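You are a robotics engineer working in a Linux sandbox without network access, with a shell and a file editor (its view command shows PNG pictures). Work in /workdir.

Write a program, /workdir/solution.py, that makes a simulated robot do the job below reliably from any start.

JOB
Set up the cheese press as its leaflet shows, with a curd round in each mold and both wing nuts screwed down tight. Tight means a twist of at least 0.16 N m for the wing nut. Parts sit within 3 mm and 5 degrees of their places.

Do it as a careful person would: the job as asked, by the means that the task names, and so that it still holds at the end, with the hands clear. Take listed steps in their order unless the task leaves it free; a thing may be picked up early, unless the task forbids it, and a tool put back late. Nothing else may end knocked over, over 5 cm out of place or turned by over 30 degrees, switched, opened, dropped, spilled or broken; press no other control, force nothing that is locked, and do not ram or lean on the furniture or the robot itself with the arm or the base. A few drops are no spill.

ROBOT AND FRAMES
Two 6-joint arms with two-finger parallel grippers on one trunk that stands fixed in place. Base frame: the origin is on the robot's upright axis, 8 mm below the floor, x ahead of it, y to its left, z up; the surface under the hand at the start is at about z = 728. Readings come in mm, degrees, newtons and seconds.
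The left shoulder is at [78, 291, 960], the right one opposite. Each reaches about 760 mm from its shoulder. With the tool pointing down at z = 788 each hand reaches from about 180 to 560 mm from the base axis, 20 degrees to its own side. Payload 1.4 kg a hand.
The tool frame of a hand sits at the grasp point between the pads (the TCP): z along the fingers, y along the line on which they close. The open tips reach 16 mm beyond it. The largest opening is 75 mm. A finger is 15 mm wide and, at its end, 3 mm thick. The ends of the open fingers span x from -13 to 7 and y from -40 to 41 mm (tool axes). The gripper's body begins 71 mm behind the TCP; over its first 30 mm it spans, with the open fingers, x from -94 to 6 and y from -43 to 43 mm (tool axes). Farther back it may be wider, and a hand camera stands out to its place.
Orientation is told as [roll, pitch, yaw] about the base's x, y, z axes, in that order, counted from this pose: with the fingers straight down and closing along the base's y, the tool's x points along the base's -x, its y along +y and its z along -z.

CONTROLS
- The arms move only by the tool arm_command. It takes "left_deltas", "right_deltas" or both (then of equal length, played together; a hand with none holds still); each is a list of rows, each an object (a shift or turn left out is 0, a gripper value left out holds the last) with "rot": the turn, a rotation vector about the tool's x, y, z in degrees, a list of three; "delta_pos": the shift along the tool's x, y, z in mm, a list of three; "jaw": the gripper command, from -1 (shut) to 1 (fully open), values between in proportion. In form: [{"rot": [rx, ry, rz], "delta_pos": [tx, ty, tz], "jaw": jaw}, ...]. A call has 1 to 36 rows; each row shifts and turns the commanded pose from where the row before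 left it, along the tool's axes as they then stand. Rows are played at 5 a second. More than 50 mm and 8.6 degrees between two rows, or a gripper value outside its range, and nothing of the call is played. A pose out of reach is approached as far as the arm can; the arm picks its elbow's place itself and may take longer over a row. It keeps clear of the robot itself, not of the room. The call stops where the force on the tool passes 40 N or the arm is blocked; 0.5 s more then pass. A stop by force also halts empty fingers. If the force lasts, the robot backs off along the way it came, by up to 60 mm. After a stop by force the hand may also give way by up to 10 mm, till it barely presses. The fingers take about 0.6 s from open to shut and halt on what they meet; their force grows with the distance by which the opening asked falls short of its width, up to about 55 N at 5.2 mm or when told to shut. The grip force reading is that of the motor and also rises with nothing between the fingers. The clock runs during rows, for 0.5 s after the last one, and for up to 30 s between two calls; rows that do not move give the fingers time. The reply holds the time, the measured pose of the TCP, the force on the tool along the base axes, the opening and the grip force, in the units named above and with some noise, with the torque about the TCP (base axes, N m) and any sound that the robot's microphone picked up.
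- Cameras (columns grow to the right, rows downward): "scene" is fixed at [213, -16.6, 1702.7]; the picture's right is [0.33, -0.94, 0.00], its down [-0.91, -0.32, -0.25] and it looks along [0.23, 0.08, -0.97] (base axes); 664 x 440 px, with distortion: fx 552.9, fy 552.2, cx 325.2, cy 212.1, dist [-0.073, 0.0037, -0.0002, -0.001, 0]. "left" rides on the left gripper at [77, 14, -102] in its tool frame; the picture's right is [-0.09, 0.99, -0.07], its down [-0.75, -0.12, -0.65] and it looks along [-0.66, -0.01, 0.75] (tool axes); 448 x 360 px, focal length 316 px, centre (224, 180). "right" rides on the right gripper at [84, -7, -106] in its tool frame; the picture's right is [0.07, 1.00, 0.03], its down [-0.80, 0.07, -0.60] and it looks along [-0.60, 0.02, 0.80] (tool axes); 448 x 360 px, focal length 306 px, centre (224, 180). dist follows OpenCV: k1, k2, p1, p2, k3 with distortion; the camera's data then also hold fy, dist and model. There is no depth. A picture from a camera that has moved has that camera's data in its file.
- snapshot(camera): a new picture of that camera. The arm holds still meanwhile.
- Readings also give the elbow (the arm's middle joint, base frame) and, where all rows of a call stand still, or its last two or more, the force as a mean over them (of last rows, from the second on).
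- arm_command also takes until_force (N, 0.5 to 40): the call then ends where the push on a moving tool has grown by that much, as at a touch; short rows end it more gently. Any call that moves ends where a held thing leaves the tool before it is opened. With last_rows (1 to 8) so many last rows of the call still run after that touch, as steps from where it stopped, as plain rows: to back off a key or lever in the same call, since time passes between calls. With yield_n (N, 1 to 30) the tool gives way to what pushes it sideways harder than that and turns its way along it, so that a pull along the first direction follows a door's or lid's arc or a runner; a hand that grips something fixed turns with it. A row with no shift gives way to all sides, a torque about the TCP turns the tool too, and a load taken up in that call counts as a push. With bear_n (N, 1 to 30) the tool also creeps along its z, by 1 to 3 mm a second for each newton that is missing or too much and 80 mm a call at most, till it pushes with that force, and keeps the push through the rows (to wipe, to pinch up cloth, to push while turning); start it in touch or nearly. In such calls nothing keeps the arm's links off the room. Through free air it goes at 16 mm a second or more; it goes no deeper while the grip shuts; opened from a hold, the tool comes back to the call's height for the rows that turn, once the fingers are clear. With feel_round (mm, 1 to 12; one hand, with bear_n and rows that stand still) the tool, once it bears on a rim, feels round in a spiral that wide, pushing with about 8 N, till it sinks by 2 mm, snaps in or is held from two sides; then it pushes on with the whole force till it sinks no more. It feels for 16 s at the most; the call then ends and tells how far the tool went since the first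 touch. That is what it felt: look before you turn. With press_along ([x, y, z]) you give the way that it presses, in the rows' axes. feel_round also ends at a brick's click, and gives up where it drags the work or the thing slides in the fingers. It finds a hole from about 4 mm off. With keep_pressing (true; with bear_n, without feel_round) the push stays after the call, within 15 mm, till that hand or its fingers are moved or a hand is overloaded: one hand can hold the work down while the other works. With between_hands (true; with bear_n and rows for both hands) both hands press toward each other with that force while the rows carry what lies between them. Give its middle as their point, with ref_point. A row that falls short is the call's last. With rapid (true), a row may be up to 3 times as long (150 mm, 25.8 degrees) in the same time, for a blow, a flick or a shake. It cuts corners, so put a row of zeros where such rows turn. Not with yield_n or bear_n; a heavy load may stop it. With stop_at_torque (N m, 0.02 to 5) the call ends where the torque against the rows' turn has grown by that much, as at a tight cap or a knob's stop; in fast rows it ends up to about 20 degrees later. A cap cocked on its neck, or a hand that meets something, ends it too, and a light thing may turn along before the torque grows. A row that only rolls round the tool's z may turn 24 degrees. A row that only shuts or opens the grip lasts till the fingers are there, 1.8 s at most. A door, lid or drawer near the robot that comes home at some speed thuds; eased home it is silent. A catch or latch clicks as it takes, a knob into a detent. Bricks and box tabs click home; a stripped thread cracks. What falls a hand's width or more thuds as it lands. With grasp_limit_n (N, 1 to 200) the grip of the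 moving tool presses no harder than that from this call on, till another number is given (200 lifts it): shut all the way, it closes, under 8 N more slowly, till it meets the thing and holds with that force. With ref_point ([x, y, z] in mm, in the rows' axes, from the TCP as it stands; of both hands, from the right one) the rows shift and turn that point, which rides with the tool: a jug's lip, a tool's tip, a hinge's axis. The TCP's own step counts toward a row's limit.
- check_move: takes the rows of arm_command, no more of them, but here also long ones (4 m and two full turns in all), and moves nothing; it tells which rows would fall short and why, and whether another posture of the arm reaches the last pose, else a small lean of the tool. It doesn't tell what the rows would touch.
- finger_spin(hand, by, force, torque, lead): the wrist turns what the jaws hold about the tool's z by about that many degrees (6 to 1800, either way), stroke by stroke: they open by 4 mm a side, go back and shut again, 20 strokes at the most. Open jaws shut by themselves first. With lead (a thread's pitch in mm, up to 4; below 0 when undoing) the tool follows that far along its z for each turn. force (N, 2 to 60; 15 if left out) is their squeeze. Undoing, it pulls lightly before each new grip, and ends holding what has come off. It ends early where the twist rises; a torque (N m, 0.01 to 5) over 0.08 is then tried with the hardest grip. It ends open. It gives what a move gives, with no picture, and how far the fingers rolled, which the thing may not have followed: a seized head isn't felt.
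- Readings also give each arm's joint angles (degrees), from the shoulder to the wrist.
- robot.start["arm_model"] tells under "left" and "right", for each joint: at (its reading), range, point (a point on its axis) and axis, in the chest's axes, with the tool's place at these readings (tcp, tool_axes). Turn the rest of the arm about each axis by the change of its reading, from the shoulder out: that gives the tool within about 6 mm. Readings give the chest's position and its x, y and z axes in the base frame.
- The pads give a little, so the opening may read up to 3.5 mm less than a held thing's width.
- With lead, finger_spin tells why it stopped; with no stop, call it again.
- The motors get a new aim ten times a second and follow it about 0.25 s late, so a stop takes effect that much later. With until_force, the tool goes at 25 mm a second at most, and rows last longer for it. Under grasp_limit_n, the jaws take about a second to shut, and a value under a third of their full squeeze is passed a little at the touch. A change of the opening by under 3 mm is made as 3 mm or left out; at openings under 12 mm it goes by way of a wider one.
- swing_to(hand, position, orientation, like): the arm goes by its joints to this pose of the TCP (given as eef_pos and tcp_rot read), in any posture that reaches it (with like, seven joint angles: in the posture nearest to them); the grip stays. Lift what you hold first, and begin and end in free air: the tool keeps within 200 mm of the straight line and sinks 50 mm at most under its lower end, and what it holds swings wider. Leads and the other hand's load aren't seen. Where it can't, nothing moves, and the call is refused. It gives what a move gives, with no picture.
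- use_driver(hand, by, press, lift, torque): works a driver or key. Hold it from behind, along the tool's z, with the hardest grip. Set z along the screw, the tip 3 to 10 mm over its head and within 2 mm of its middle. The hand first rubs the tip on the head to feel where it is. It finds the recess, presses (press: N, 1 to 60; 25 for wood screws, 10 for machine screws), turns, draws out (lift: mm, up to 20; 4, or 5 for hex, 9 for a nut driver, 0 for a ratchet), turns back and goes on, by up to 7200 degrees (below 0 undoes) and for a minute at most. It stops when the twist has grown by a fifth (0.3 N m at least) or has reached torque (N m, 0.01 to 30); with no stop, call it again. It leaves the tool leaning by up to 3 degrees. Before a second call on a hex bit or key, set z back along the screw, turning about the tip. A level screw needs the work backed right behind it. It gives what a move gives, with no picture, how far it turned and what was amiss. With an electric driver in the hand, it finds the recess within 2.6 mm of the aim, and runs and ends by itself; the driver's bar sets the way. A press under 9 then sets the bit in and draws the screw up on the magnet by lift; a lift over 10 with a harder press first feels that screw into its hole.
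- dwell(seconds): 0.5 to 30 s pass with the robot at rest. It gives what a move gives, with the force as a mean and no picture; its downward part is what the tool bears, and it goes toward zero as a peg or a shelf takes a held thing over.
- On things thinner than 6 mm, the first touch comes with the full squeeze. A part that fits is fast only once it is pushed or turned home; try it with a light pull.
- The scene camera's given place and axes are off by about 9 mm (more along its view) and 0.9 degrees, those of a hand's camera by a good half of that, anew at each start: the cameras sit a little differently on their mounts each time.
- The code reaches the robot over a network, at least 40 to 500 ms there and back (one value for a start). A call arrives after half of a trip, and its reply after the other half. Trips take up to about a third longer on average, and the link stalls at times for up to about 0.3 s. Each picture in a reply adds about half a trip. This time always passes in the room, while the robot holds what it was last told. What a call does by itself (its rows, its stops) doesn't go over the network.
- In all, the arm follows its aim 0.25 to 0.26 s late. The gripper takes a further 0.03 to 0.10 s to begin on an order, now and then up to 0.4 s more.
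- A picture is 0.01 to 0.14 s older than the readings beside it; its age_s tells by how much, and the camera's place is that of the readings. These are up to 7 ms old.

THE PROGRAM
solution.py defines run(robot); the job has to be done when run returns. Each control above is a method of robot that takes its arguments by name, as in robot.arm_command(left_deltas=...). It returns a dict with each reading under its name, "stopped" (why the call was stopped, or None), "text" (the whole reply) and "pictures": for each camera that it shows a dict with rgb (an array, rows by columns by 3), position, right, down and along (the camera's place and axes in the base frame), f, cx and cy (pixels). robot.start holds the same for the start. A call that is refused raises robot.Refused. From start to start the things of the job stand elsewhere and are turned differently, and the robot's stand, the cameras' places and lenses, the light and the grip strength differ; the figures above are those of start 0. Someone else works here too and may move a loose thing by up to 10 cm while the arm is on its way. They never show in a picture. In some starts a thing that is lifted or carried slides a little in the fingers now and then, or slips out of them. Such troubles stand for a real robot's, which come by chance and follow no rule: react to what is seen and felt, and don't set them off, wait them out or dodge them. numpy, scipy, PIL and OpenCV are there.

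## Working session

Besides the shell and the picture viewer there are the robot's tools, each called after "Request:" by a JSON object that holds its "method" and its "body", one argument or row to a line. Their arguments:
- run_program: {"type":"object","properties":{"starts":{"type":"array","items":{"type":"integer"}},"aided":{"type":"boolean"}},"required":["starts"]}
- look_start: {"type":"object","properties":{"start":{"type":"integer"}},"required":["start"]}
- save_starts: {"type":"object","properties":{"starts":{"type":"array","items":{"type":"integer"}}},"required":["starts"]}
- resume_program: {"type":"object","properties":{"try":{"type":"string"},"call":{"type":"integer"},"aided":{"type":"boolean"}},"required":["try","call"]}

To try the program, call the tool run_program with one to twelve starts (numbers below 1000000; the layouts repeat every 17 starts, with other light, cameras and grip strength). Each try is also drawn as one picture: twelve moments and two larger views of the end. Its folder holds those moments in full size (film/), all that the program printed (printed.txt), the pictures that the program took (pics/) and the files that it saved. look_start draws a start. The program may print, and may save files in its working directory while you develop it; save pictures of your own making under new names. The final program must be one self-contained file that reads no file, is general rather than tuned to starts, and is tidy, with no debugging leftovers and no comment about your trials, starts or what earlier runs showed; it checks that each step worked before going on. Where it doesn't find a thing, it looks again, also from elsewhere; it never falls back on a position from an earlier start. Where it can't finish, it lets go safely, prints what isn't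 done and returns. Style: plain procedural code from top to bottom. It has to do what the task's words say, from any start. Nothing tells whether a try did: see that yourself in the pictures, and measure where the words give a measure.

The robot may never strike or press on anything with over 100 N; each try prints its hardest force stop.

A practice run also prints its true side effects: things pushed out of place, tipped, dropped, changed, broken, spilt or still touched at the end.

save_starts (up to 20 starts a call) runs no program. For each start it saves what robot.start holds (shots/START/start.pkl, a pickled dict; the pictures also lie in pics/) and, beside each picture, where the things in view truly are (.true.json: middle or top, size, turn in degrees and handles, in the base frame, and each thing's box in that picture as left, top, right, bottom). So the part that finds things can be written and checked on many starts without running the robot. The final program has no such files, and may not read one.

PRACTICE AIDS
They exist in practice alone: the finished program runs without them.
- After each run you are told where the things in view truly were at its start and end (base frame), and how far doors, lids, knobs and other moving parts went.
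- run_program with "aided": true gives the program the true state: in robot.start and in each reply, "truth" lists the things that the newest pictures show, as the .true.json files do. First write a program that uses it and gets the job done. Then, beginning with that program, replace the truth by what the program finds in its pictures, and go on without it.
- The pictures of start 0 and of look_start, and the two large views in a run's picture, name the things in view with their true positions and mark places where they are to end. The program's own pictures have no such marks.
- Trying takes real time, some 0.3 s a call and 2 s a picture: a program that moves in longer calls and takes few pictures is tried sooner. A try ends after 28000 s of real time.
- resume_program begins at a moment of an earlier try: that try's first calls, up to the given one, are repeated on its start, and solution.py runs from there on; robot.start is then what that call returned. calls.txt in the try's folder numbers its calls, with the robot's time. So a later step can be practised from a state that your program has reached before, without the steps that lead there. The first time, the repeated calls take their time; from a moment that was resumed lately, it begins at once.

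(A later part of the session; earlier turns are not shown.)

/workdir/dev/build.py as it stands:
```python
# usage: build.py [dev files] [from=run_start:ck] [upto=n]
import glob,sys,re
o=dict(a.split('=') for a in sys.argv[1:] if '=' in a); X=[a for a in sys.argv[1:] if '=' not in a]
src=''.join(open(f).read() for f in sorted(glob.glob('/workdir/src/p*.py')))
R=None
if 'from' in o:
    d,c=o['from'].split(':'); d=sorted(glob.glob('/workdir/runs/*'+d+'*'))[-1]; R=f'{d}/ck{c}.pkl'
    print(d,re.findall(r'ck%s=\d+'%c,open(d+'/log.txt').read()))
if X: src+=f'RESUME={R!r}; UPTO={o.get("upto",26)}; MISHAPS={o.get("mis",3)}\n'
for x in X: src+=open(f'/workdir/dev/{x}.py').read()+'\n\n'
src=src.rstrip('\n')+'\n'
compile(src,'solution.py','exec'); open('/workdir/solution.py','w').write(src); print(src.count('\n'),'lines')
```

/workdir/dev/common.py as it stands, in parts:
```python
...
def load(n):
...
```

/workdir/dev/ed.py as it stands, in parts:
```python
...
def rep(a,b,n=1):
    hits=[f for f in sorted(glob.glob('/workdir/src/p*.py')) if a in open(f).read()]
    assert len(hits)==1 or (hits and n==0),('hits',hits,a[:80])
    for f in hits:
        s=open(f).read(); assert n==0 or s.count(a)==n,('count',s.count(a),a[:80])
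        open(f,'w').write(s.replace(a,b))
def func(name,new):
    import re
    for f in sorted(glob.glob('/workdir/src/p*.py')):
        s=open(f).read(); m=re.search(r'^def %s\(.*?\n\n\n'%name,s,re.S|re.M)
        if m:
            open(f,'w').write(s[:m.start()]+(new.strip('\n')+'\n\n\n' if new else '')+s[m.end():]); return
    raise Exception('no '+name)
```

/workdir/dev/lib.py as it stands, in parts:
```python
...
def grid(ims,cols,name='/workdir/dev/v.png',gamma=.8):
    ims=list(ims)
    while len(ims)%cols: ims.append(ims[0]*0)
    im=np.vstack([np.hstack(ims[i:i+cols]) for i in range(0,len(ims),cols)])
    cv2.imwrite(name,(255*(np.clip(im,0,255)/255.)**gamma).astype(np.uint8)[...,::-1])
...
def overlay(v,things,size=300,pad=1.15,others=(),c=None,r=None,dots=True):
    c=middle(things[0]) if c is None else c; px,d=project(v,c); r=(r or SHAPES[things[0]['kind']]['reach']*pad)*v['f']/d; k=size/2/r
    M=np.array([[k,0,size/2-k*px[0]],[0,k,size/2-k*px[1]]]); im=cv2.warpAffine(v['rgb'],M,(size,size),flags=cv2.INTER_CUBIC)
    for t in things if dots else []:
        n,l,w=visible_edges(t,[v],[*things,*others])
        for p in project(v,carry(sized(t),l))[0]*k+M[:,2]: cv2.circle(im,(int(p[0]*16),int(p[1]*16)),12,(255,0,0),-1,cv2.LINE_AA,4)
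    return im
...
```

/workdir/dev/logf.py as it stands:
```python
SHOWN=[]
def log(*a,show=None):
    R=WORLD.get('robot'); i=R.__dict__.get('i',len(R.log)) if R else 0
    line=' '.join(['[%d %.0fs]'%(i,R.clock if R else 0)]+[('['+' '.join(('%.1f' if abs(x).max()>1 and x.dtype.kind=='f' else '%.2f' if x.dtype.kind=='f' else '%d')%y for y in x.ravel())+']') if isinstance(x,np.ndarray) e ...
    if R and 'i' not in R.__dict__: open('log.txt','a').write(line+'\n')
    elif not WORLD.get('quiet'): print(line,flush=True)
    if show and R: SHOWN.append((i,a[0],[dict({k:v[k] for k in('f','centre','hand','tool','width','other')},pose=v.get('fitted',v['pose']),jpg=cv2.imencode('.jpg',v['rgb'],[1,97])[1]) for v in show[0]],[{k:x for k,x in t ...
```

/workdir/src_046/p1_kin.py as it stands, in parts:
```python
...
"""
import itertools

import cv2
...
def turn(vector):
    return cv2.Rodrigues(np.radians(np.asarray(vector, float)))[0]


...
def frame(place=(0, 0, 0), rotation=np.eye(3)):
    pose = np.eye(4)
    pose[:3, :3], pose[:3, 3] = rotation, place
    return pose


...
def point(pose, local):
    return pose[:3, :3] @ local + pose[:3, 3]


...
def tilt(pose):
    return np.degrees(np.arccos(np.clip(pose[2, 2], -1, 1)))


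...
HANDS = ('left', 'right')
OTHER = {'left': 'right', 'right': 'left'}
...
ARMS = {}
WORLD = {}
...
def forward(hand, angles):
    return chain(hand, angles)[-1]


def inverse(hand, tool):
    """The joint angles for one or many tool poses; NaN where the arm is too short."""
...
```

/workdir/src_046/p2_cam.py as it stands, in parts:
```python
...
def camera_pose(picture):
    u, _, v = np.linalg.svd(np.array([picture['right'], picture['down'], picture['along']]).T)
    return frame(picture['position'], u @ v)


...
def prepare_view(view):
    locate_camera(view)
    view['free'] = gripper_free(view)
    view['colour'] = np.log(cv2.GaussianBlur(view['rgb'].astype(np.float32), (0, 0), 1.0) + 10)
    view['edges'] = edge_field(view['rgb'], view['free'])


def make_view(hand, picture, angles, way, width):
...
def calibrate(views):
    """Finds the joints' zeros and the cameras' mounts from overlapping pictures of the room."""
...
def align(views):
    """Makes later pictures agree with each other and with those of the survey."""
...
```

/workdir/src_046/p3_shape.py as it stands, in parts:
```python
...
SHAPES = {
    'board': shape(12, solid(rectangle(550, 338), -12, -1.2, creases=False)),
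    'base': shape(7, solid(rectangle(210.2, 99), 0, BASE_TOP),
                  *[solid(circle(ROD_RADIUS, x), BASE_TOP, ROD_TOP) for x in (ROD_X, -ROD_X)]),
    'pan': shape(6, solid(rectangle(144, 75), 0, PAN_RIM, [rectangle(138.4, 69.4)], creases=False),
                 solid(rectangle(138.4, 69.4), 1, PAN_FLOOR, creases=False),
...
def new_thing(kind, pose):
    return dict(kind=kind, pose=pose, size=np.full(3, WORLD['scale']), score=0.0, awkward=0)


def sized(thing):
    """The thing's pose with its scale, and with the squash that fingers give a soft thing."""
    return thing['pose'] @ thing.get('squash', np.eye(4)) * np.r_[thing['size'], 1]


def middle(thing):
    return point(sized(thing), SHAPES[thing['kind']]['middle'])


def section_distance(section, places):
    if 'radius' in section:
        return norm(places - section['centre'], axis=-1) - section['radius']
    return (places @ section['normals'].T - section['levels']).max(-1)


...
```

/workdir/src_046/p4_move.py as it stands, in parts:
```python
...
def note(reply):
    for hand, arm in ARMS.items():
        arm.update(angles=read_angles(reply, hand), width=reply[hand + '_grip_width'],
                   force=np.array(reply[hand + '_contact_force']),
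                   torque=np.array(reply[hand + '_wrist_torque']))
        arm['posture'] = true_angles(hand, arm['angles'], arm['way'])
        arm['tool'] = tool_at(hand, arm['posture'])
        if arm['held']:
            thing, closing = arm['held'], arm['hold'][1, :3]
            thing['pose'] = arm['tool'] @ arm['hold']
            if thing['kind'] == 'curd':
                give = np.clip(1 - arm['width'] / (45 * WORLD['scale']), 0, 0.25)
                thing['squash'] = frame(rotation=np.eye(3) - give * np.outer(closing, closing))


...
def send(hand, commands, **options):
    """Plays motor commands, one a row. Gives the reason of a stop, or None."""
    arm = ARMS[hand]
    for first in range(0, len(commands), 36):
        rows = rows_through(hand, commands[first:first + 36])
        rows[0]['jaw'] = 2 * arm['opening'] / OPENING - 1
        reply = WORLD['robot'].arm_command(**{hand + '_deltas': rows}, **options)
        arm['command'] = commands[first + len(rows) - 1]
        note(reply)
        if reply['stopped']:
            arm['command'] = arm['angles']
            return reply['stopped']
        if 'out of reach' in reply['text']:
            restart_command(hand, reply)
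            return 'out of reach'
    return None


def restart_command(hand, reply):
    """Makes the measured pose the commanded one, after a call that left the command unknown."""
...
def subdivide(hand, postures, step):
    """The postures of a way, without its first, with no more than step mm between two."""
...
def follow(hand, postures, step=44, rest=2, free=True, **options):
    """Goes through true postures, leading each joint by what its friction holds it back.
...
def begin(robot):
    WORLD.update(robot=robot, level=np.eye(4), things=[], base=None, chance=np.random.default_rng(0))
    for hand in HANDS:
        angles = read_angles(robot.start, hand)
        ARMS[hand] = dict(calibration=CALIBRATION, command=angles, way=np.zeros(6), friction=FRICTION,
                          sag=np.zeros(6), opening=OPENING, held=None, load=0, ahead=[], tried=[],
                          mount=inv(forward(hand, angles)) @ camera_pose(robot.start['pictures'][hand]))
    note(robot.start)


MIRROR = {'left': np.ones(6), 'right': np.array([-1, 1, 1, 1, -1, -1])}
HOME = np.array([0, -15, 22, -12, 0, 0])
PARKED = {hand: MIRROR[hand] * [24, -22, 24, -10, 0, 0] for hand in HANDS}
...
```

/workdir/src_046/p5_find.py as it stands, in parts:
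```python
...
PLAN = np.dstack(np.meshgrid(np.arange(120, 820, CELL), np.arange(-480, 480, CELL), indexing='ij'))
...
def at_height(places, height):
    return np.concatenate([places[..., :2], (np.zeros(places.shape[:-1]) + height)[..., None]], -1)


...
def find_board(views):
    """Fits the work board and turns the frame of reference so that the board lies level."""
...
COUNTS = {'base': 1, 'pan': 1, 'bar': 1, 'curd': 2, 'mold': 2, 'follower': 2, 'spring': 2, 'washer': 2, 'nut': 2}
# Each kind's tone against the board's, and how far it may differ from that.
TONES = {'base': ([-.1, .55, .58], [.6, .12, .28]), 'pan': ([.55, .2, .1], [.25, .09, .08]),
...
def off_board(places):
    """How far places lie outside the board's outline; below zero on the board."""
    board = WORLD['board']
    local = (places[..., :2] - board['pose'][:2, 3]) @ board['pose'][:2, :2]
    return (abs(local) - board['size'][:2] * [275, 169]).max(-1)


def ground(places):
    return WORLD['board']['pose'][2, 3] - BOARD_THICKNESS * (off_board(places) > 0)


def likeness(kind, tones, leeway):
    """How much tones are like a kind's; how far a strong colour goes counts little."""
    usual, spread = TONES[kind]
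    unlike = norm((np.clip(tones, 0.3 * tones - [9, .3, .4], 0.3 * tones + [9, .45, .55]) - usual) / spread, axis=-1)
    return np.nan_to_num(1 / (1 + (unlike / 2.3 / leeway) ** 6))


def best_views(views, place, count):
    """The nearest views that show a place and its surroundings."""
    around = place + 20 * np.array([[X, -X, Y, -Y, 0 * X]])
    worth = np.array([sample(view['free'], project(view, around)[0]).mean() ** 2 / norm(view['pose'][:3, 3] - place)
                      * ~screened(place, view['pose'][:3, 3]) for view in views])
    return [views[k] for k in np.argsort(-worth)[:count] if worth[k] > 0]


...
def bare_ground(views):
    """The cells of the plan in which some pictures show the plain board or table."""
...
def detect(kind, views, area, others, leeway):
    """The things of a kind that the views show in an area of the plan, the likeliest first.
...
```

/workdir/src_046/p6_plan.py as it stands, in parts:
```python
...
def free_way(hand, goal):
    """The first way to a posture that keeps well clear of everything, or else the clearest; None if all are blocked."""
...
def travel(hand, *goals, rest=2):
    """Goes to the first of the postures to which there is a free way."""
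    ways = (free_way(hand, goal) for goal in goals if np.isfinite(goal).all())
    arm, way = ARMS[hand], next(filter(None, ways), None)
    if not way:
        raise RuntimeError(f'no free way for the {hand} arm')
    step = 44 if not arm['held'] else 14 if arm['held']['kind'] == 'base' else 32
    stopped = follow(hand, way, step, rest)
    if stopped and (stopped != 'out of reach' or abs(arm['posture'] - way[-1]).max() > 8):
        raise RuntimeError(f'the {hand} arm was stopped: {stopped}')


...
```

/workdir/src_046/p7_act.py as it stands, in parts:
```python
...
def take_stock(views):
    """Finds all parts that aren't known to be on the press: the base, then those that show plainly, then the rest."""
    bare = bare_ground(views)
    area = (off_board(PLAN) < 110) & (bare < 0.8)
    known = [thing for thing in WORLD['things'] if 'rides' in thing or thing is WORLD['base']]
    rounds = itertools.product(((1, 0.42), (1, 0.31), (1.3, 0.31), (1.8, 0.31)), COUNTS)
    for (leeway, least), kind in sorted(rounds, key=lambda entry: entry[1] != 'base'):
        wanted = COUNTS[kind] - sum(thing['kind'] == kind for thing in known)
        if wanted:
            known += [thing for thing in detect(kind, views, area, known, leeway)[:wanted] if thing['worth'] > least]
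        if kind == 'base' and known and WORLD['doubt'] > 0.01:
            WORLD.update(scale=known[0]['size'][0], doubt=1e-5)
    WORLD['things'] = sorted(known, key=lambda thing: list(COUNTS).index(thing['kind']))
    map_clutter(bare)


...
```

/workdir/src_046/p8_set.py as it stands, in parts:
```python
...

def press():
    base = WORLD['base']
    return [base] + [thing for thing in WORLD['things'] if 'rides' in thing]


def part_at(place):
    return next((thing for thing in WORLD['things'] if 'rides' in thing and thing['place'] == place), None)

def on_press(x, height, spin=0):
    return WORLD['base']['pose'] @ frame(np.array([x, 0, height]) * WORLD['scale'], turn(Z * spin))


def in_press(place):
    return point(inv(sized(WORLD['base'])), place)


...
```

View /workdir/dev/v.png

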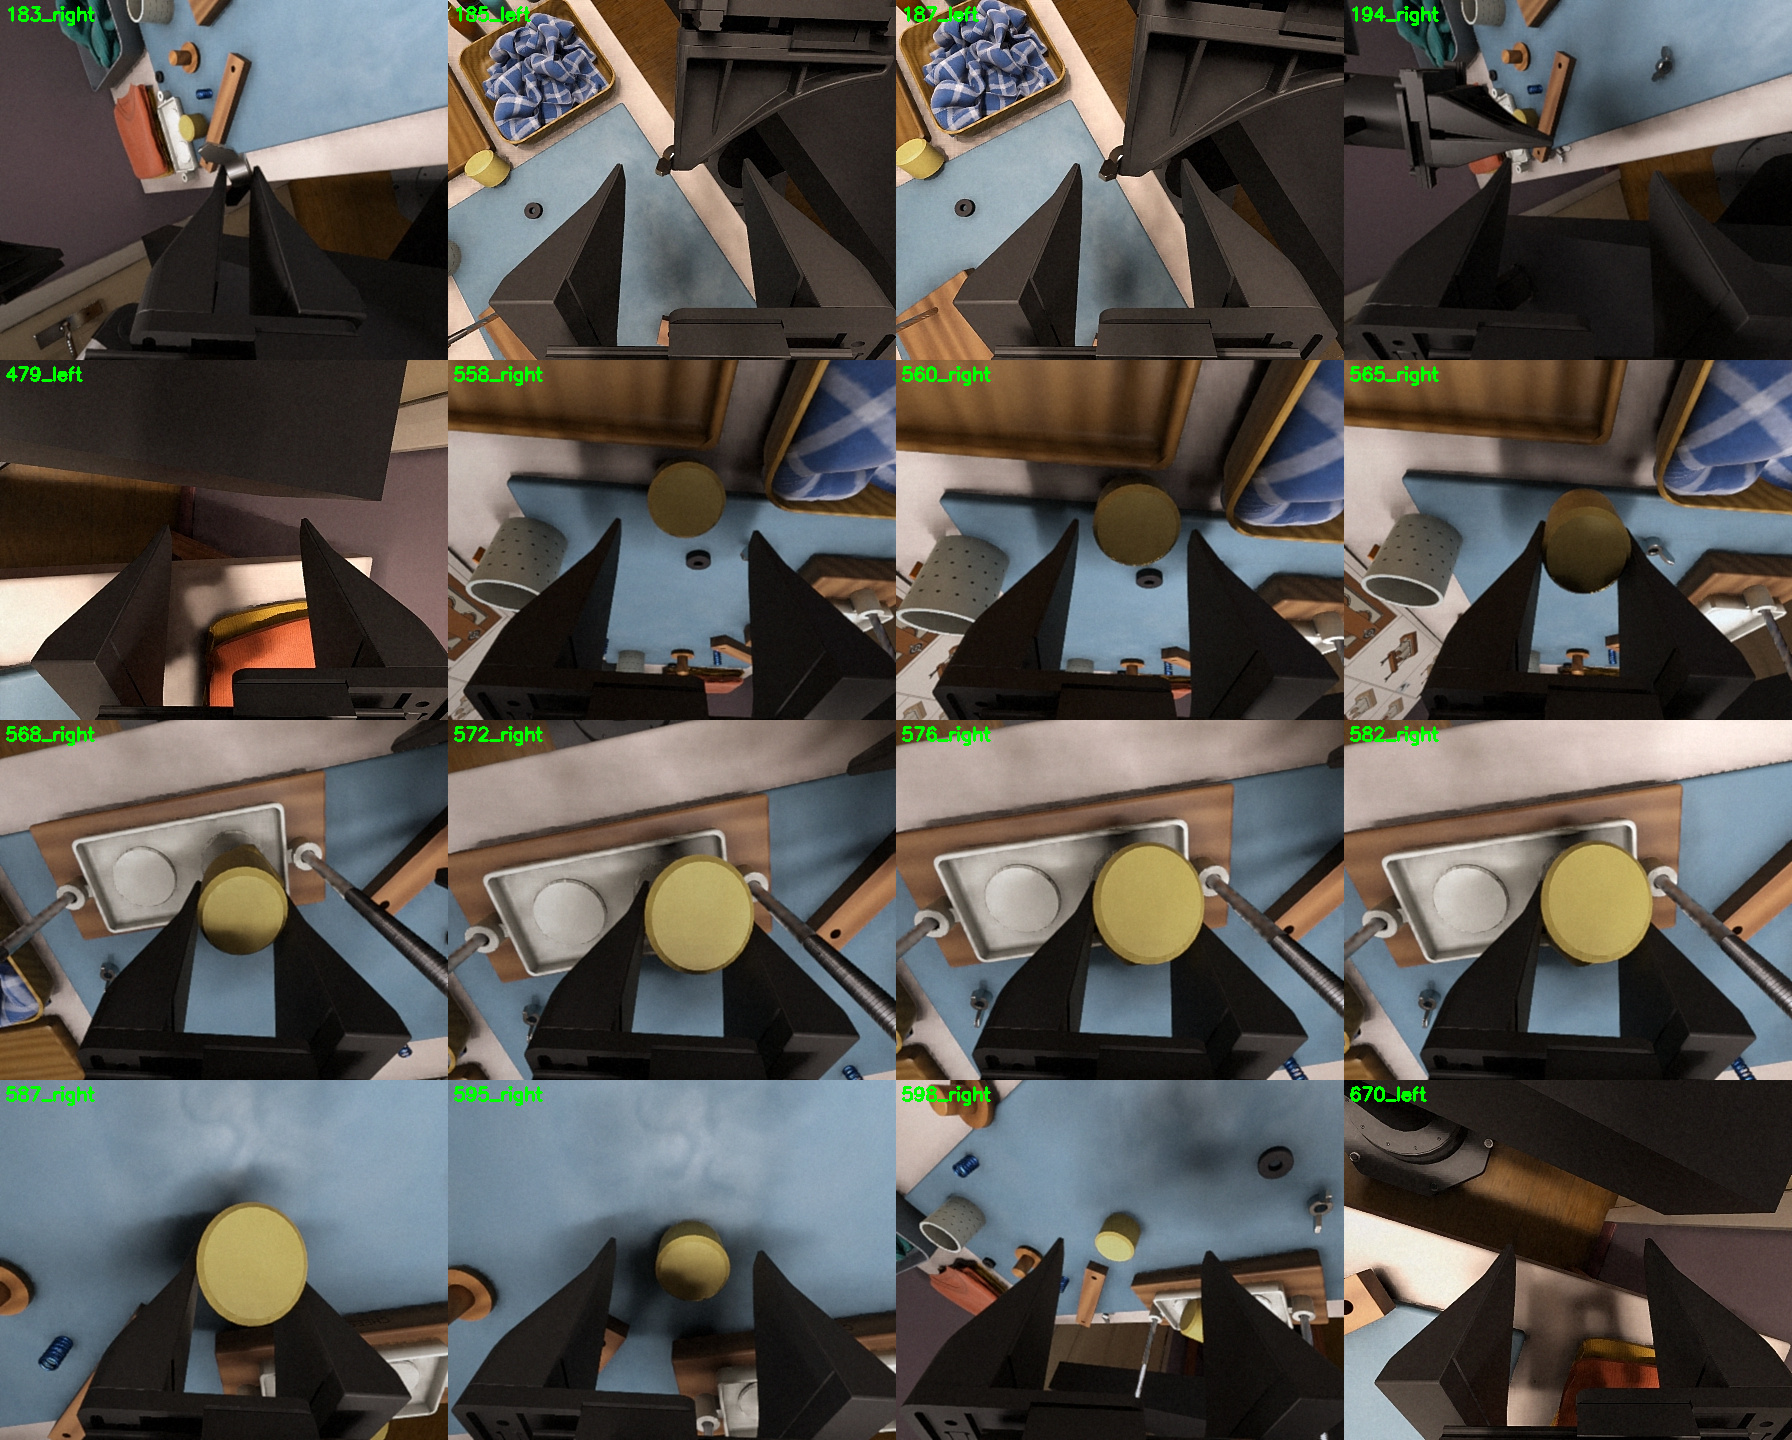

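```bash
cd /workdir/dev; cat > x10.py <<'E'
def run(robot):
    begin(robot)
    np.set_printoptions(precision=2,suppress=True)
    for hand in HANDS: follow(hand,[HOME*MIRROR[hand]])
    A=ARMS['left']; home=A['command'].copy(); d=np.array([4,0,0,4,4,4.])
    def go(q): send('left',np.vstack([subdivide('left',[A['command'],q],15),q,q]))
    def probe(tag):
        go(home+d); go(home); a=A['angles']-home
        go(home-d); go(home); b=A['angles']-home
        print(tag,'mean',(a+b)/2,'lag',b)
    probe('start'); probe('start')
    for k in range(4):
        r=robot.dwell(seconds=.5); restart_command('right',r); probe('after right swing')
    R=ARMS['right']
    for k in range(4):
        s=send('right',subdivide('right',[R['command'],R['command']+np.array([6,6,0,0,0,0])*(-1)**k],8),until_force=.5)
        print(s); probe('after right stop')
    for k in range(3):
        r=robot.dwell(seconds=.5); restart_command('left',r); probe('after left swing')
E
python build.py logf x10; cat > t82.py <<'E'
from lib import *
for d in sorted(glob.glob('/workdir/runs/04[45]*'))+glob.glob('/workdir/runs/043*185'):
    S=[]
    for f in sorted(glob.glob(d+'/ck*.pkl'),key=lambda f:int(f.split('ck')[-1][:-4])):
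        x=pickle.load(open(f,'rb')); A=[y for y in x if isinstance(y,dict) and 'left' in y][0]
        S.append([A[h]['sag'] for h in HANDS])
    S=np.array(S); print(d[-12:],abs(S).max((0,1)),np.percentile(abs(S).max(2),[50,90]))
E
cat ck.py; python t82.py
```

```text
2418 lines
import pickle as _pk
def _allviews():
    return {id(v):v for t in WORLD['things'] for v in t.get('views',[])}.values()
def checkpoint(name):
    R=WORLD['robot']
    if 'i' in R.__dict__: return
    keep=[(v,{k:v.pop(k) for k in ('looks','colour','edges','bins') if k in v}) for v in _allviews()]
    WORLD['calls']=WORLD.get('calls0',0)+len(R.log)
    _pk.dump((ARMS,{k:x for k,x in WORLD.items() if k not in('robot','survey')}),open(f'ck{name}.pkl','wb'))
    if not __import__('os').path.exists('survey.pkl'): _pk.dump([{k:v[k] for k in ('hand','f','centre','angles','way','slack','spots','looks','pose','jacobian')} for v in WORLD['survey']] if not keep or all('looks' in v for v in WORLD['survey']) else [dict({k:v[k] for k in ('hand','f','centre','angles','way','slack','spots','pose','jacobian')},looks=v['looks'] if 'looks' in v else [d for u,d in keep if u is v][0]['looks']) for v in WORLD['survey']],open('survey.pkl','wb'))
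    for v,d in keep: v.update(d)
    log(f'ck{name}={WORLD["calls"]}')
def restore(robot,path):
    A,W=_pk.load(open(path,'rb')); ARMS.update(A); WORLD.update(W,robot=robot,calls0=W.get('calls',142 if 'next' in W and W['next']==1 else 52))
    for v in _allviews(): 'angles' in v and prepare_view(v)
    for a in ARMS.values(): a.setdefault('ahead',[]); a.setdefault('load',0)
    for a in ARMS.values(): a.setdefault('tried',[])
    sp=__import__('os').path.dirname(path)+'/survey.pkl'
    if __import__('os').path.exists(sp): WORLD['survey']=_pk.load(open(sp,'rb'))
    WORLD.setdefault('to_clutter',ndimage.distance_transform_edt(WORLD['clutter']<25)*CELL)
    WORLD.setdefault('base',None); WORLD.setdefault('chance',np.random.default_rng(0))
def startup(robot):
    begin(robot); V=survey(); calibrate(V)
    for v in V: prepare_view(v)
    find_board(V); take_stock(V); note(robot.last if 'left_eef_pos' in robot.last else robot.start)
    log('stock %.3f'%WORLD['scale'],' '.join(t['kind'][:3]+str(int(100*t['worth'])) for t in WORLD['things']))
def tr(kind,near=None):
    names={'nut':'wing nut','base':'press base','washer':'thick washer','bar':'pressure bar'}
    T=[t for t in WORLD['robot'].truth if t['name']==names[kind]]
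    if near is not None: T=sorted(T,key=lambda t:norm(t['centre']-near))[:1]
    return [(*map(int,t['centre']),int(t['yaw']),t['tilt'],{k:x for k,x in t.items() if k not in('name','centre','yaw','tilt','size','foot_top_z')}) for t in T]
044_start197 [1.27 1.29 1.99 1.15 1.21 0.97] [0.46 1.15]
044_start200 [0.37 0.75 1.02 0.72 0.36 0.38] [0.2  0.37]
044_start203 [0.34 0.58 0.99 0.6  0.31 0.48] [0.35 0.77]
044_start204 [0.52 0.82 1.05 0.71 0.22 0.49] [0.35 0.85]
044_start211 [0.24 0.83 1.01 0.71 0.18 0.47] [0.41 0.72]
044_start213 [0.15 0.53 0.85 1.   0.36 0.28] [0.36 0.78]
045_start205 [0.52 0.9  2.83 1.35 0.41 0.8 ] [0.49 1.04]
045_start206 [0.63 0.99 1.29 1.08 0.69 0.39] [0.37 0.72]
045_start207 [0.92 1.04 1.75 1.82 0.97 1.12] [0.39 1.18]
045_start209 [0.46 0.53 0.87 1.08 0.36 0.41] [0.32 0.78]
045_start210 [0.78 1.07 0.95 0.95 0.83 0.9 ] [0.42 0.9 ]
045_start212 [0.43 0.71 1.56 0.84 0.34 0.4 ] [0.37 1.03]
043_start185 [0.63 0.96 1.58 1.77 1.66 1.44] [0.31 1.37]
```

Request:
{"method": "run_program", "body": {
  "starts": [220],
  "aided": true
}}

```text
start 220: the program ran to its end; ended at 120 s after 72 calls; force stops 0; side effects: none; picture: runs/048_start220/film.png
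truly, at the start (base frame, mm): press base middle [536.0, 103.0, 824.0], turned -82.0 degrees; drip pan middle [403.0, 121.0, 750.0], turned 86.0 degrees; pressure bar middle [328.0, 103.0, 748.0], turned 85.0 degrees; curd round middle [345.0, 287.0, 757.0], turned -16.0 degrees; cheese mold middle [556.0, 294.0, 768.0], turned -39.0 degrees; wooden follower middle [454.0, 260.0, 759.0], turned -76.0 degrees; blue spring middle [602.0, 201.0, 752.0], turned -82.0 degrees; thick washer middle [464.0, 371.0, 743.0], turned 133.0 degrees; curd round middle [506.0, -170.0, 753.0], turned -73.0 degrees; cheese mold middle [628.0, -94.0, 768.0], turned -36.0 degrees; wooden follower middle [644.0, 137.0, 754.0], turned 119.0 degrees; blue spring middle [347.0, -18.0, 752.0], turned 36.0 degrees; thick washer middle [328.0, -98.0, 743.0], turned 108.0 degrees; wing nut middle [266.0, 233.0, 735.0], turned -50.0 degrees; wing nut middle [359.0, -101.0, 747.0], turned 78.0 degrees; pepper shaker middle [316.0, -417.0, 756.0], turned -158.0 degrees
truly, at the end (base frame, mm): press base middle [536.0, 103.0, 824.0], turned -82.0 degrees; drip pan middle [403.0, 121.0, 750.0], turned 86.0 degrees; pressure bar middle [328.0, 103.0, 748.0], turned 85.0 degrees; curd round middle [345.0, 287.0, 757.0], turned -16.0 degrees; cheese mold middle [556.0, 294.0, 768.0], turned -39.0 degrees; wooden follower middle [454.0, 260.0, 759.0], turned -76.0 degrees; blue spring middle [602.0, 201.0, 752.0], turned -82.0 degrees; thick washer middle [464.0, 371.0, 743.0], turned 133.0 degrees; curd round middle [506.0, -170.0, 753.0], turned -73.0 degrees; cheese mold middle [628.0, -94.0, 768.0], turned -36.0 degrees; wooden follower middle [644.0, 137.0, 754.0], turned 119.0 degrees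; blue spring middle [347.0, -18.0, 752.0], turned 36.0 degrees; thick washer middle [328.0, -98.0, 743.0], turned 108.0 degrees; wing nut middle [266.0, 233.0, 735.0], turned -50.0 degrees; wing nut middle [359.0, -101.0, 747.0], turned 78.0 degrees; pepper shaker middle [316.0, -417.0, 756.0], turned -158.0 degrees
start mean [-0.    0.5  -0.59  0.16 -0.11  0.15] lag [-0.3   0.45 -0.58 -0.43 -0.7  -0.36]
start mean [ 0.07  0.44 -0.58  0.18 -0.04  0.14] lag [-0.27  0.44 -0.58 -0.22 -0.68 -0.46]
after right swing mean [-0.01  0.45 -0.58  0.13 -0.02 -0.01] lag [-0.32  0.45 -0.57 -0.32 -0.64 -0.37]
after right swing mean [ 0.07  0.41 -0.43  0.12 -0.09 -0.11] lag [-0.28  0.42 -0.36 -0.38 -0.69 -0.56]
after right swing mean [ 0.02  0.4  -0.36 -0.12 -0.09 -0.06] lag [-0.35  0.37 -0.38 -0.75 -0.57 -0.67]
after right swing mean [ 0.16  0.35 -0.35  0.15 -0.05 -0.01] lag [-0.3   0.35 -0.34 -0.4  -0.6  -0.36]
stopped in row 2 (right hand): the force on the tool changed by as much as was asked; the commanded pose now lies on the row's line, as far along as the tool got
after right stop mean [-0.33  0.41 -0.39 -0.14 -0.59 -0.16] lag [-0.59  0.39 -0.39 -0.76 -1.2  -0.76]
stopped in row 2 (right hand): the force on the tool changed by as much as was asked; the commanded pose now lies on the row's line, as far along as the tool got
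after right stop mean [-0.78  0.41 -0.38 -0.73 -1.09 -0.61] lag [-0.88  0.42 -0.39 -1.51 -1.79 -1.36]
stopped in row 2 (right hand): the force on the tool changed by as much as was asked; the commanded pose now lies on the row's line, as far along as the tool got
after right stop mean [-0.85  0.41 -0.4  -1.45 -1.86 -1.3 ] lag [-1.23  0.4  -0.38 -2.06 -2.43 -1.85]
stopped in row 2 (right hand): the force on the tool changed by as much as was asked; the commanded pose now lies on the row's line, as far along as the tool got
after right stop mean [-1.18  0.37 -0.37 -1.98 -2.29 -1.96] lag [-1.69  0.33 -0.36 -2.79 -2.8  -2.36]
after left swing mean [-0.03  0.33 -0.34 -0.03 -0.09  0.09] lag [-0.37  0.33 -0.33 -0.47 -0.68 -0.56]
after left swing mean [ 0.01  0.39 -0.37  0.14 -0.05 -0.06] lag [-0.38  0.35 -0.36 -0.41 -0.59 -0.36]
after left swing mean [ 0.    0.33 -0.35 -0.17 -0.15 -0.16] lag [-0.31  0.32 -0.36 -0.68 -0.72 -0.75]
```

```bash
cd /workdir/dev; cat ed.py; grep -n "def make_view" -A32 ../src/p2*.py; grep -n "def align" -A22 ../src/p2*.py; grep -n "ground(" ../src/*.py | cut -c1-170; grep -l "Mishap" ../runs/04[1-5]*/printed.txt | while read f; do echo $f; grep Mishap $f | cut -c1-100; done
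```

```text
import glob
def rep(a,b,n=1):
    hits=[f for f in sorted(glob.glob('/workdir/src/p*.py')) if a in open(f).read()]
    assert len(hits)==1 or (hits and n==0),('hits',hits,a[:80])
    for f in hits:
        s=open(f).read(); assert n==0 or s.count(a)==n,('count',s.count(a),a[:80])
        open(f,'w').write(s.replace(a,b))
def func(name,new):
    import re
    for f in sorted(glob.glob('/workdir/src/p*.py')):
        s=open(f).read(); m=re.search(r'^def %s\(.*?\n\n\n'%name,s,re.S|re.M)
        if m:
            open(f,'w').write(s[:m.start()]+(new.strip('\n')+'\n\n\n' if new else '')+s[m.end():]); return
    raise Exception('no '+name)
87:def make_view(hand, picture, angles, way, width):
88-    exact = inverse(hand, camera_pose(picture) @ inv(ARMS[hand]['mount']))
89-    view = dict(hand=hand, rgb=np.asarray(picture['rgb'], np.uint8), f=picture['f'],
90-                centre=np.array([picture['cx'], picture['cy']]) - 0.5, way=way, width=width,
91-                angles=exact if abs(exact - angles).max() < 3 else angles, slack=np.zeros(6),
92-                other=(ARMS[OTHER[hand]]['tool'], ARMS[OTHER[hand]]['width']))
93-    prepare_view(view)
94-    return view
95-
96-
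97-def finger_tips(views):
98-    """Where the two open finger tips show in a hand's pictures, and the mask of the gripper."""
99-    stack = np.array([view['rgb'].max(2) for view in views], np.float32)
100-    light = cv2.GaussianBlur(np.sort(stack, 0)[-max(len(views) // 2, 1):].mean(0), (0, 0), 0.6)
101-    level = cv2.threshold(light.astype(np.uint8), 0, 255, cv2.THRESH_OTSU)[0]
102-    labels, _ = ndimage.label(light < level)
103-    gripper = np.isin(labels, labels[-40:][labels[-40:] > 0])
104-    fine = cv2.resize(light, None, fx=4, fy=4, interpolation=cv2.INTER_CUBIC) < level
105-    fine &= np.kron(ndimage.binary_dilation(gripper), np.ones((4, 4), bool))
106-    dark = (np.argwhere(fine)[:, ::-1] - 1.5) / 4
107-    view, tips = views[0], []
108-    for side in (1, -1):
109-        tip = (FINGER_TIP + Y * view['width'] / 2) * [1, side, 1]
110-        guess, back = project(view, carry(view['tool'], np.array([tip, tip + [-8, 3 * side, -20]])))[0]
111-        near = dark[norm(dark - guess, axis=1) < 60]
112-        reach = (near - guess) @ unit(guess - back)
113-        if len(near) and reach.max() < 45:
114-            tips.append((tip, near[reach > reach.max() - 3].mean(0)))
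115-    return tips, gripper
116-
117-
118-def match_features(views, gap, ratio):
119-    """Pairs of like features in two pictures whose rays pass within gap of each other."""
204:def align(views):
205-    """Makes later pictures agree with each other and with those of the survey."""
206-    for view in views:
207-        describe(view, view['free'] == 0)
208-    pairs = match_features(WORLD['survey'] + views, 10, 0.85)
209-    for tolerance in (7, 5, 3, 2, 1.5, 1, 1):
210-        adjust_calibration(WORLD['survey'] + views, pairs, tolerance)
211-
212-
../src/p5_find.py:98:def ground(places):
../src/p5_find.py:165:        places = at_height(cells, ground(cells))
../src/p5_find.py:193:def bare_ground(views):
../src/p5_find.py:195:    points = at_height(PLAN, ground(PLAN))
../src/p5_find.py:212:    points = at_height(PLAN, ground(PLAN) + height)
../src/p6_plan.py:38:    board, points = WORLD['board'], at_height(PLAN, ground(PLAN) + 10)
../src/p7_act.py:46:    bare = bare_ground(views)
../src/p7_act.py:63:    place[2] = ground(place) + 10
../src/p7_act.py:69:    area = (norm(PLAN - place[:2], axis=-1) < 130) & (off_board(PLAN) < 120) & (bare_ground(views) < 0.7)
../src/p7_act.py:320:    place = at_height(before, ground(before - 6 * away) + 3)
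../src/p7_act.py:424:    return np.array([frame(place, turn(Z * spin)) for spin in spins for place in at_height(cells, ground(cells))])
../runs/042_start179/printed.txt
Mishap at step 0: the mold slipped out of the fingers.
Mishap at step 0: no free way for the left arm.
../runs/043_start184/printed.txt
Mishap at step 4: the curd slid in the fingers.
../runs/043_start185/printed.txt
Mishap at step 1: the pan slipped out of the fingers.
Mishap at step 2: the curd slid in the fingers.
Mishap at step 8: the mold slipped out of the fingers.
../runs/043_start187/printed.txt
Mishap at step 15: the hands could not pass the nut.
../runs/043_start191/printed.txt
Mishap at step 17: the press is not where it was.
../runs/043_start194/printed.txt
Mishap at step 16: the press is not where it was.
Mishap at step 16: the press is not where it was.
Mishap at step 17: the press is not where it was.
Mishap at step 17: the press is not where it was.
Mishap at step 18: the press is not where it was.
Mishap at step 18: the press is not where it was.
Mishap at step 19: the press is not where it was.
Mishap at step 19: the press is not where it was.
Mishap at step 20: the press is not where it was.
Mishap at step 20: the press is not where it was.
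Mishap at step 21: the press is not where it was.
Mishap at step 21: the press is not where it was.
Mishap at step 22: the press is not where it was.
Mishap at step 22: the press is not where it was.
Mishap at step 23: the press is not where it was.
Mishap at step 23: the press is not where it was.
Mishap at step 24: the press is not where it was.
Mishap at step 24: the press is not where it was.
Mishap at step 25: the press is not where it was.
Mishap at step 25: the press is not where it was.
../runs/043_start196/printed.txt
Mishap at step 9: the bar slid in the fingers.
Mishap at step 9: there is no way to put the bar down.
Mishap at step 17: the press is not where it was.
Mishap at step 17: the right arm was stopped: stopped in row 19 (right hand): the force on the tool 
Mishap at step 17: the nut slipped out of the fingers.
Mishap at step 17: the press is not where it was.
Mishap at step 18: the press is not where it was.
Mishap at step 18: the press is not where it was.
Mishap at step 19: the press is not where it was.
Mishap at step 19: the press is not where it was.
Mishap at step 20: the press is not where it was.
Mishap at step 20: the press is not where it was.
Mishap at step 21: the press is not where it was.
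Mishap at step 21: the press is not where it was.
Mishap at step 22: the press is not where it was.
Mishap at step 22: the press is not where it was.
Mishap at step 23: the press is not where it was.
Mishap at step 23: the press is not where it was.
Mishap at step 24: the press is not where it was.
Mishap at step 24: the press is not where it was.
Mishap at step 25: the press is not where it was.
Mishap at step 25: the press is not where it was.
../runs/044_start197/printed.txt
Mishap at step 1: the base slid in the fingers.
Mishap at step 7: the mold slid in the fingers.
Mishap at step 18: the nut slid in the fingers.
../runs/044_start203/printed.txt
Mishap at step 3: the curd slid in the fingers.
Mishap at step 17: the nut slid in the fingers.
../runs/044_start211/printed.txt
Mishap at step 1: the base does not come down.
Mishap at step 15: TEST error after the pull.
Mishap at step 17: the left arm was stopped: stopped in row 4 (left hand): the held thing left the t
Mishap at step 17: the nut slipped out of the fingers.
../runs/045_start205/printed.txt
Mishap at step 8: the follower slid in the fingers.
../runs/045_start207/printed.txt
Mishap at step 6: the mold slipped out of the fingers.
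Mishap at step 13: no hand gets at a washer.
../runs/045_start210/printed.txt
Mishap at step 3: the curd slipped out of the fingers.
Mishap at step 4: the curd does not come down.
```

```bash
cd /workdir/dev; cat > e20b.py <<'E'
from ed import *
rep("""                   torque=np.array(reply[hand + '_wrist_torque']))
""","""                   torque=np.array(reply[hand + '_wrist_torque']),
                   reading=dict(position=reply[hand + '_eef_pos'], orientation=reply[hand + '_tcp_rot']))
""")
rep('''    """Plays motor commands, one a row. Gives the reason of a stop, or None."""
''','''    """Plays motor commands, one a row. Gives the reason of a stop, or None.

    A stop leaves the commanded poses of both arms only roughly known.
    """
''')
rep("""        if reply['stopped']:
            arm['command'] = arm['angles']
            return reply['stopped']
        if 'out of reach' in reply['text']:
            restart_command(hand, reply)
            return 'out of reach'
""","""        if reply['stopped'] or 'out of reach' in reply['text']:
            for either in ARMS.values():
                either.update(command=either['angles'], adrift=True)
            if not reply['stopped']:
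                restart_command(hand)
            return reply['stopped'] or 'out of reach'
""")
func('restart_command','''
def restart_command(hand):
    """Makes the measured pose the commanded one, where the robot allows it."""
    arm = ARMS[hand]
    with contextlib.suppress(WORLD['robot'].Refused):
        reply = WORLD['robot'].swing_to(hand=hand, **arm['reading'])
        arm.update(command=arm['angles'], adrift=False, sag=np.zeros(6))
        note(reply)
''')
rep("import itertools\n","import contextlib\nimport itertools\n")
rep("held=None, load=0, ahead=[], tried=[],\n","held=None, load=0, ahead=[], tried=[], adrift=False,\n")
rep("""    ways = (free_way(hand, goal) for goal in goals if np.isfinite(goal).all())
    arm, way = ARMS[hand], next(filter(None, ways), None)
""","""    arm = ARMS[hand]
    if arm['adrift'] and not arm['held']:
        restart_command(hand)
    way = next(filter(None, (free_way(hand, goal) for goal in goals if np.isfinite(goal).all())), None)
""")
rep("""def likeness(kind, tones, leeway):
""",'''def support(places):
    """The height of what a loose thing would rest on: the press, or else the ground."""
    heights = ground(places)
    for part in press():
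        pose = sized(part)
        local = (places[..., :2] - pose[:2, 3]) @ inv(pose[:2, :2]).T
        for piece in SHAPES[part['kind']]['solids'] if part['kind'] in BROAD else ():
            inside = section_distance(piece['section'], local) < 0
            heights = np.maximum(heights, inside * point(pose, piece['high'] * Z)[2])
    return heights


def likeness(kind, tones, leeway):
''')
rep("""# Each kind's tone against""","""BROAD = ('base', 'pan', 'curd', 'follower', 'bar')
# Each kind's tone against""")
rep("        places = at_height(cells, ground(cells))\n","        places = at_height(cells, support(cells))\n")
rep("    points = at_height(PLAN, ground(PLAN) + height)\n","    points = at_height(PLAN, support(PLAN) + height)\n")
rep("    place[2] = ground(place) + 10\n","    place[2] = support(place) + 10\n")
rep("""def press():
    base = WORLD['base']
    return [base] + [thing for thing in WORLD['things'] if 'rides' in thing]


""","")
rep("""def support(places):
""",'''def press():
    """The base, once it stands on its spot, and the parts that are set up on it."""
    return [thing for thing in WORLD['things'] if thing is WORLD['base'] or 'rides' in thing]


def support(places):
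''')
rep("    known = [thing for thing in WORLD['things'] if 'rides' in thing or thing is WORLD['base']]\n","    known = press()\n")
E
python e20b.py; sed -n 1,86p ../src/p2*.py | grep -n "def \|^[A-Z]"; grep -n "def calibrate" -A32 ../src/p2*.py; grep -n "def gripper_free" -A22 ../src/p2*.py
```

```text
4:FINGER = np.array([[16, 0, 6.5, 0, 2.6], [0, -12, 6, 0.1, 7], [-20, -27, 5.5, 0.3, 16],
6:FINGER_TIP = np.array([4.5, 1.5, 15.2])
7:SLIDE = np.array(list(itertools.product((-94, 2), (-48, 48), (-62, -86))), float)
10:def finger_sections(width):
18:def camera_pose(picture):
23:def project(view, points):
29:def rays(view, pixels):
34:def screened(points, eyes):
40:def sample(image, pixels):
45:def mount(hand):
50:def locate_camera(view):
58:def gripper_free(view):
71:def edge_field(rgb, free):
80:def prepare_view(view):
189:def calibrate(views):
190-    """Finds the joints' zeros and the cameras' mounts from overlapping pictures of the room."""
191-    WORLD.update(survey=views, tips=[])
192-    for hand in HANDS:
193-        own = [k for k, view in enumerate(views) if view['hand'] == hand]
194-        found, gripper = finger_tips([views[k] for k in own])
195-        WORLD['tips'] += [(own[0], tip, pixel) for tip, pixel in found]
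196-        for k in own:
197-            describe(views[k], gripper)
198-    for gap, ratio, tolerances in ((60, 0.75, (40, 30, 20, 14, 10, 7, 5, 3, 2)), (6, 0.9, (3, 2, 1.5, 1, 1, 1))):
199-        pairs = match_features(views, gap, ratio)
200-        for tolerance in tolerances:
201-            adjust_calibration(views, pairs, tolerance)
202-
203-
204-def align(views):
205-    """Makes later pictures agree with each other and with those of the survey."""
206-    for view in views:
207-        describe(view, view['free'] == 0)
208-    pairs = match_features(WORLD['survey'] + views, 10, 0.85)
209-    for tolerance in (7, 5, 3, 2, 1.5, 1, 1):
210-        adjust_calibration(WORLD['survey'] + views, pairs, tolerance)
211-
212-
58:def gripper_free(view):
59-    """1 where the grippers leave the view free."""
60-    free = np.zeros(view['rgb'].shape[:2], np.uint8)
61-    free[1:-1, 1:-1] = 1
62-    for tool, width in ((view['tool'], view['width']), view['other']):
63-        pieces = [side[k:k + 2].reshape(-1, 3) for side in finger_sections(width) for k in range(len(FINGER) - 1)]
64-        for piece in pieces + [SLIDE]:
65-            outline, depth = project(view, carry(tool, piece))
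66-            if depth.min() > 10:
67-                cv2.fillConvexPoly(free, cv2.convexHull(outline.round().astype(np.int32)), 0)
68-    return cv2.erode(free, np.ones((5, 5))).astype(np.float32)
69-
70-
71-def edge_field(rgb, free):
72-    """Each pixel's colour gradient in units of the grain, as a vector at twice its angle."""
73-    smooth = np.log(cv2.GaussianBlur(rgb.astype(np.float32), (0, 0), 0.6) + 40)
74-    gx, gy = cv2.Scharr(smooth, -1, 1, 0) / 32, cv2.Scharr(smooth, -1, 0, 1) / 32
75-    field = np.dstack([dot(gx, gx) - dot(gy, gy), 2 * dot(gx, gy)])
76-    strength = np.sqrt(norm(field, axis=2)) + 1e-6
77-    return field / strength[..., None] / np.float32(2 * np.percentile(strength[free > 0], 35) + 0.012)
78-
79-
80-def prepare_view(view):
```

```bash
cd /workdir/dev; cat > t83.py <<'E'
from lib import *
import json,warnings; warnings.simplefilter('ignore')
D='/workdir/runs/046_start220/pics/'
class Rb: start=pickle.load(open('/workdir/shots/220/start.pkl','rb'))
def views(a,b):
    out=[]
    for f in sorted(glob.glob(D+'*.json'),key=lambda f:int(f.split('/')[-1].split('_')[0])):
        n,h=f.split('/')[-1][:-5].split('_')
        if a<=int(n)<=b:
            p=json.load(open(f)); p['rgb']=cv2.imread(f[:-4]+'png')[...,::-1].copy()
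            q=inverse(h,camera_pose(p)@inv(ARMS[h]['mount']))
            ARMS[OTHER[h]]['tool']=forward(OTHER[h],PARKED[OTHER[h]])
            out.append(make_view(h,p,q,np.zeros(6),75.)); out[-1]['n']=int(n)
    return out
if __name__=='__main__':
    begin(Rb); del WORLD['robot']; WORLD.update(scale=1.,doubt=.03)
    for a in ARMS.values(): a['cast']=np.zeros(3)
    V=views(1,64); calibrate(V)
    for v in V: prepare_view(v)
    find_board(V); take_stock(V)
    for t in WORLD['things']: print(t['kind'],middle(t),'%.0f %.2f'%(tilt(t['pose']),t['worth']))
    V=views(418,465); align(V); WORLD['things']=[]; take_stock(V)
    b=WORLD['base']=WORLD['things'][0]; print(middle(b),b['score'])
    b['pose'] = b['pose'] @ frame(rotation=turn(Z * 180 * (b['pose'][1, 0] < 0)))
    WORLD['things']=[b,dict(new_thing('pan',on_press(0,27)),rides=b,place=('pan',0))]
    pickle.dump((ARMS,WORLD),open('cache/u220.pkl','wb'))
E
time python t83.py
cat > t84.py <<'E'
from t83 import *
from multiprocessing import Pool
import lib
def one(ab):
    A,W=pickle.load(open('cache/u220.pkl','rb')); ARMS.update(A); WORLD.update(W); out=[str(ab)]
    V=views(*ab); align(V); bare=bare_ground(V); area=(off_board(PLAN)<110)&(bare<.8); on=support(PLAN)>ground(PLAN)+1
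    f=lambda T:' | '.join('%s t%.0f w%.2f r%.2f c%.2f'%(in_press(middle(t)).round(),tilt(t['pose']),t['worth'],t['rough'],t['colour']) for t in T)
    if len(V)<6: area=(norm(PLAN-middle(WORLD['base'])[:2],axis=-1)<130)&(bare<.7)
    ims=[]
    for lee in (1,1.8) if len(V)>6 else (1.5,1.8):
        T=detect('curd',V,area,press(),lee)[:3]; out.append(f'  curd {lee} '+f(T))
    T=[t for t in T if support(middle(t))>ground(middle(t))+1]
    ims=[overlay(v,T[:1],200,others=press(),pad=1.6) for v in best_views(V,middle(T[0]),4)] if T else []
    if len(V)>6:
        for k in ('mold','follower','spring','washer','nut','bar'):
            for lee in (1,1.8): out.append(f'  {k} {lee} '+f(detect(k,V,area&on,press()+T,lee)[:1]))
    return '\n'.join(out),(ims+[np.zeros((200,200,3),np.uint8)]*4)[:4]
R=Pool(6).map(one,[(402,408),(418,465),(497,543),(610,656),(1402,1448),(1487,1534),(759,765),(1471,1477)],1)
for r in R: print(r[0])
grid(sum([r[1] for r in R],[]),8)
E
time python t84.py
```

```text
base [532.93 100.66 815.9 ] 0 0.63
pan [399.03 119.34 741.36] 1 0.54
bar [324.63 101.68 739.25] 1 0.76
curd [341.69 285.42 749.06] 1 0.72
curd [ 502.11 -171.42  744.85] 29 0.57
mold [554.11 292.82 757.42] 1 0.63
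mold [627.03 -96.35 755.76] 2 0.62
follower [450.94 258.34 750.82] 2 0.72
follower [641.9  136.21 744.36] 18 0.58
spring [343.12 -19.03 743.16] 1 0.62
spring [598.33 199.67 742.73] 1 0.55
washer [324.6  -99.59 733.41] 1 0.68
washer [459.81 369.37 735.16] 6 0.60
nut [262.72 231.7  727.61] 89 0.46
nut [ 355.06 -102.15  738.65] 89 0.46
[327.27  -0.31 816.12] 0.553969554141312
Still running in the background as job /tmp/bash_jobs.1000/34049167568f (pid 14029).
real	7m7.770s
user	7m2.165s
sys	0m2.887s
```

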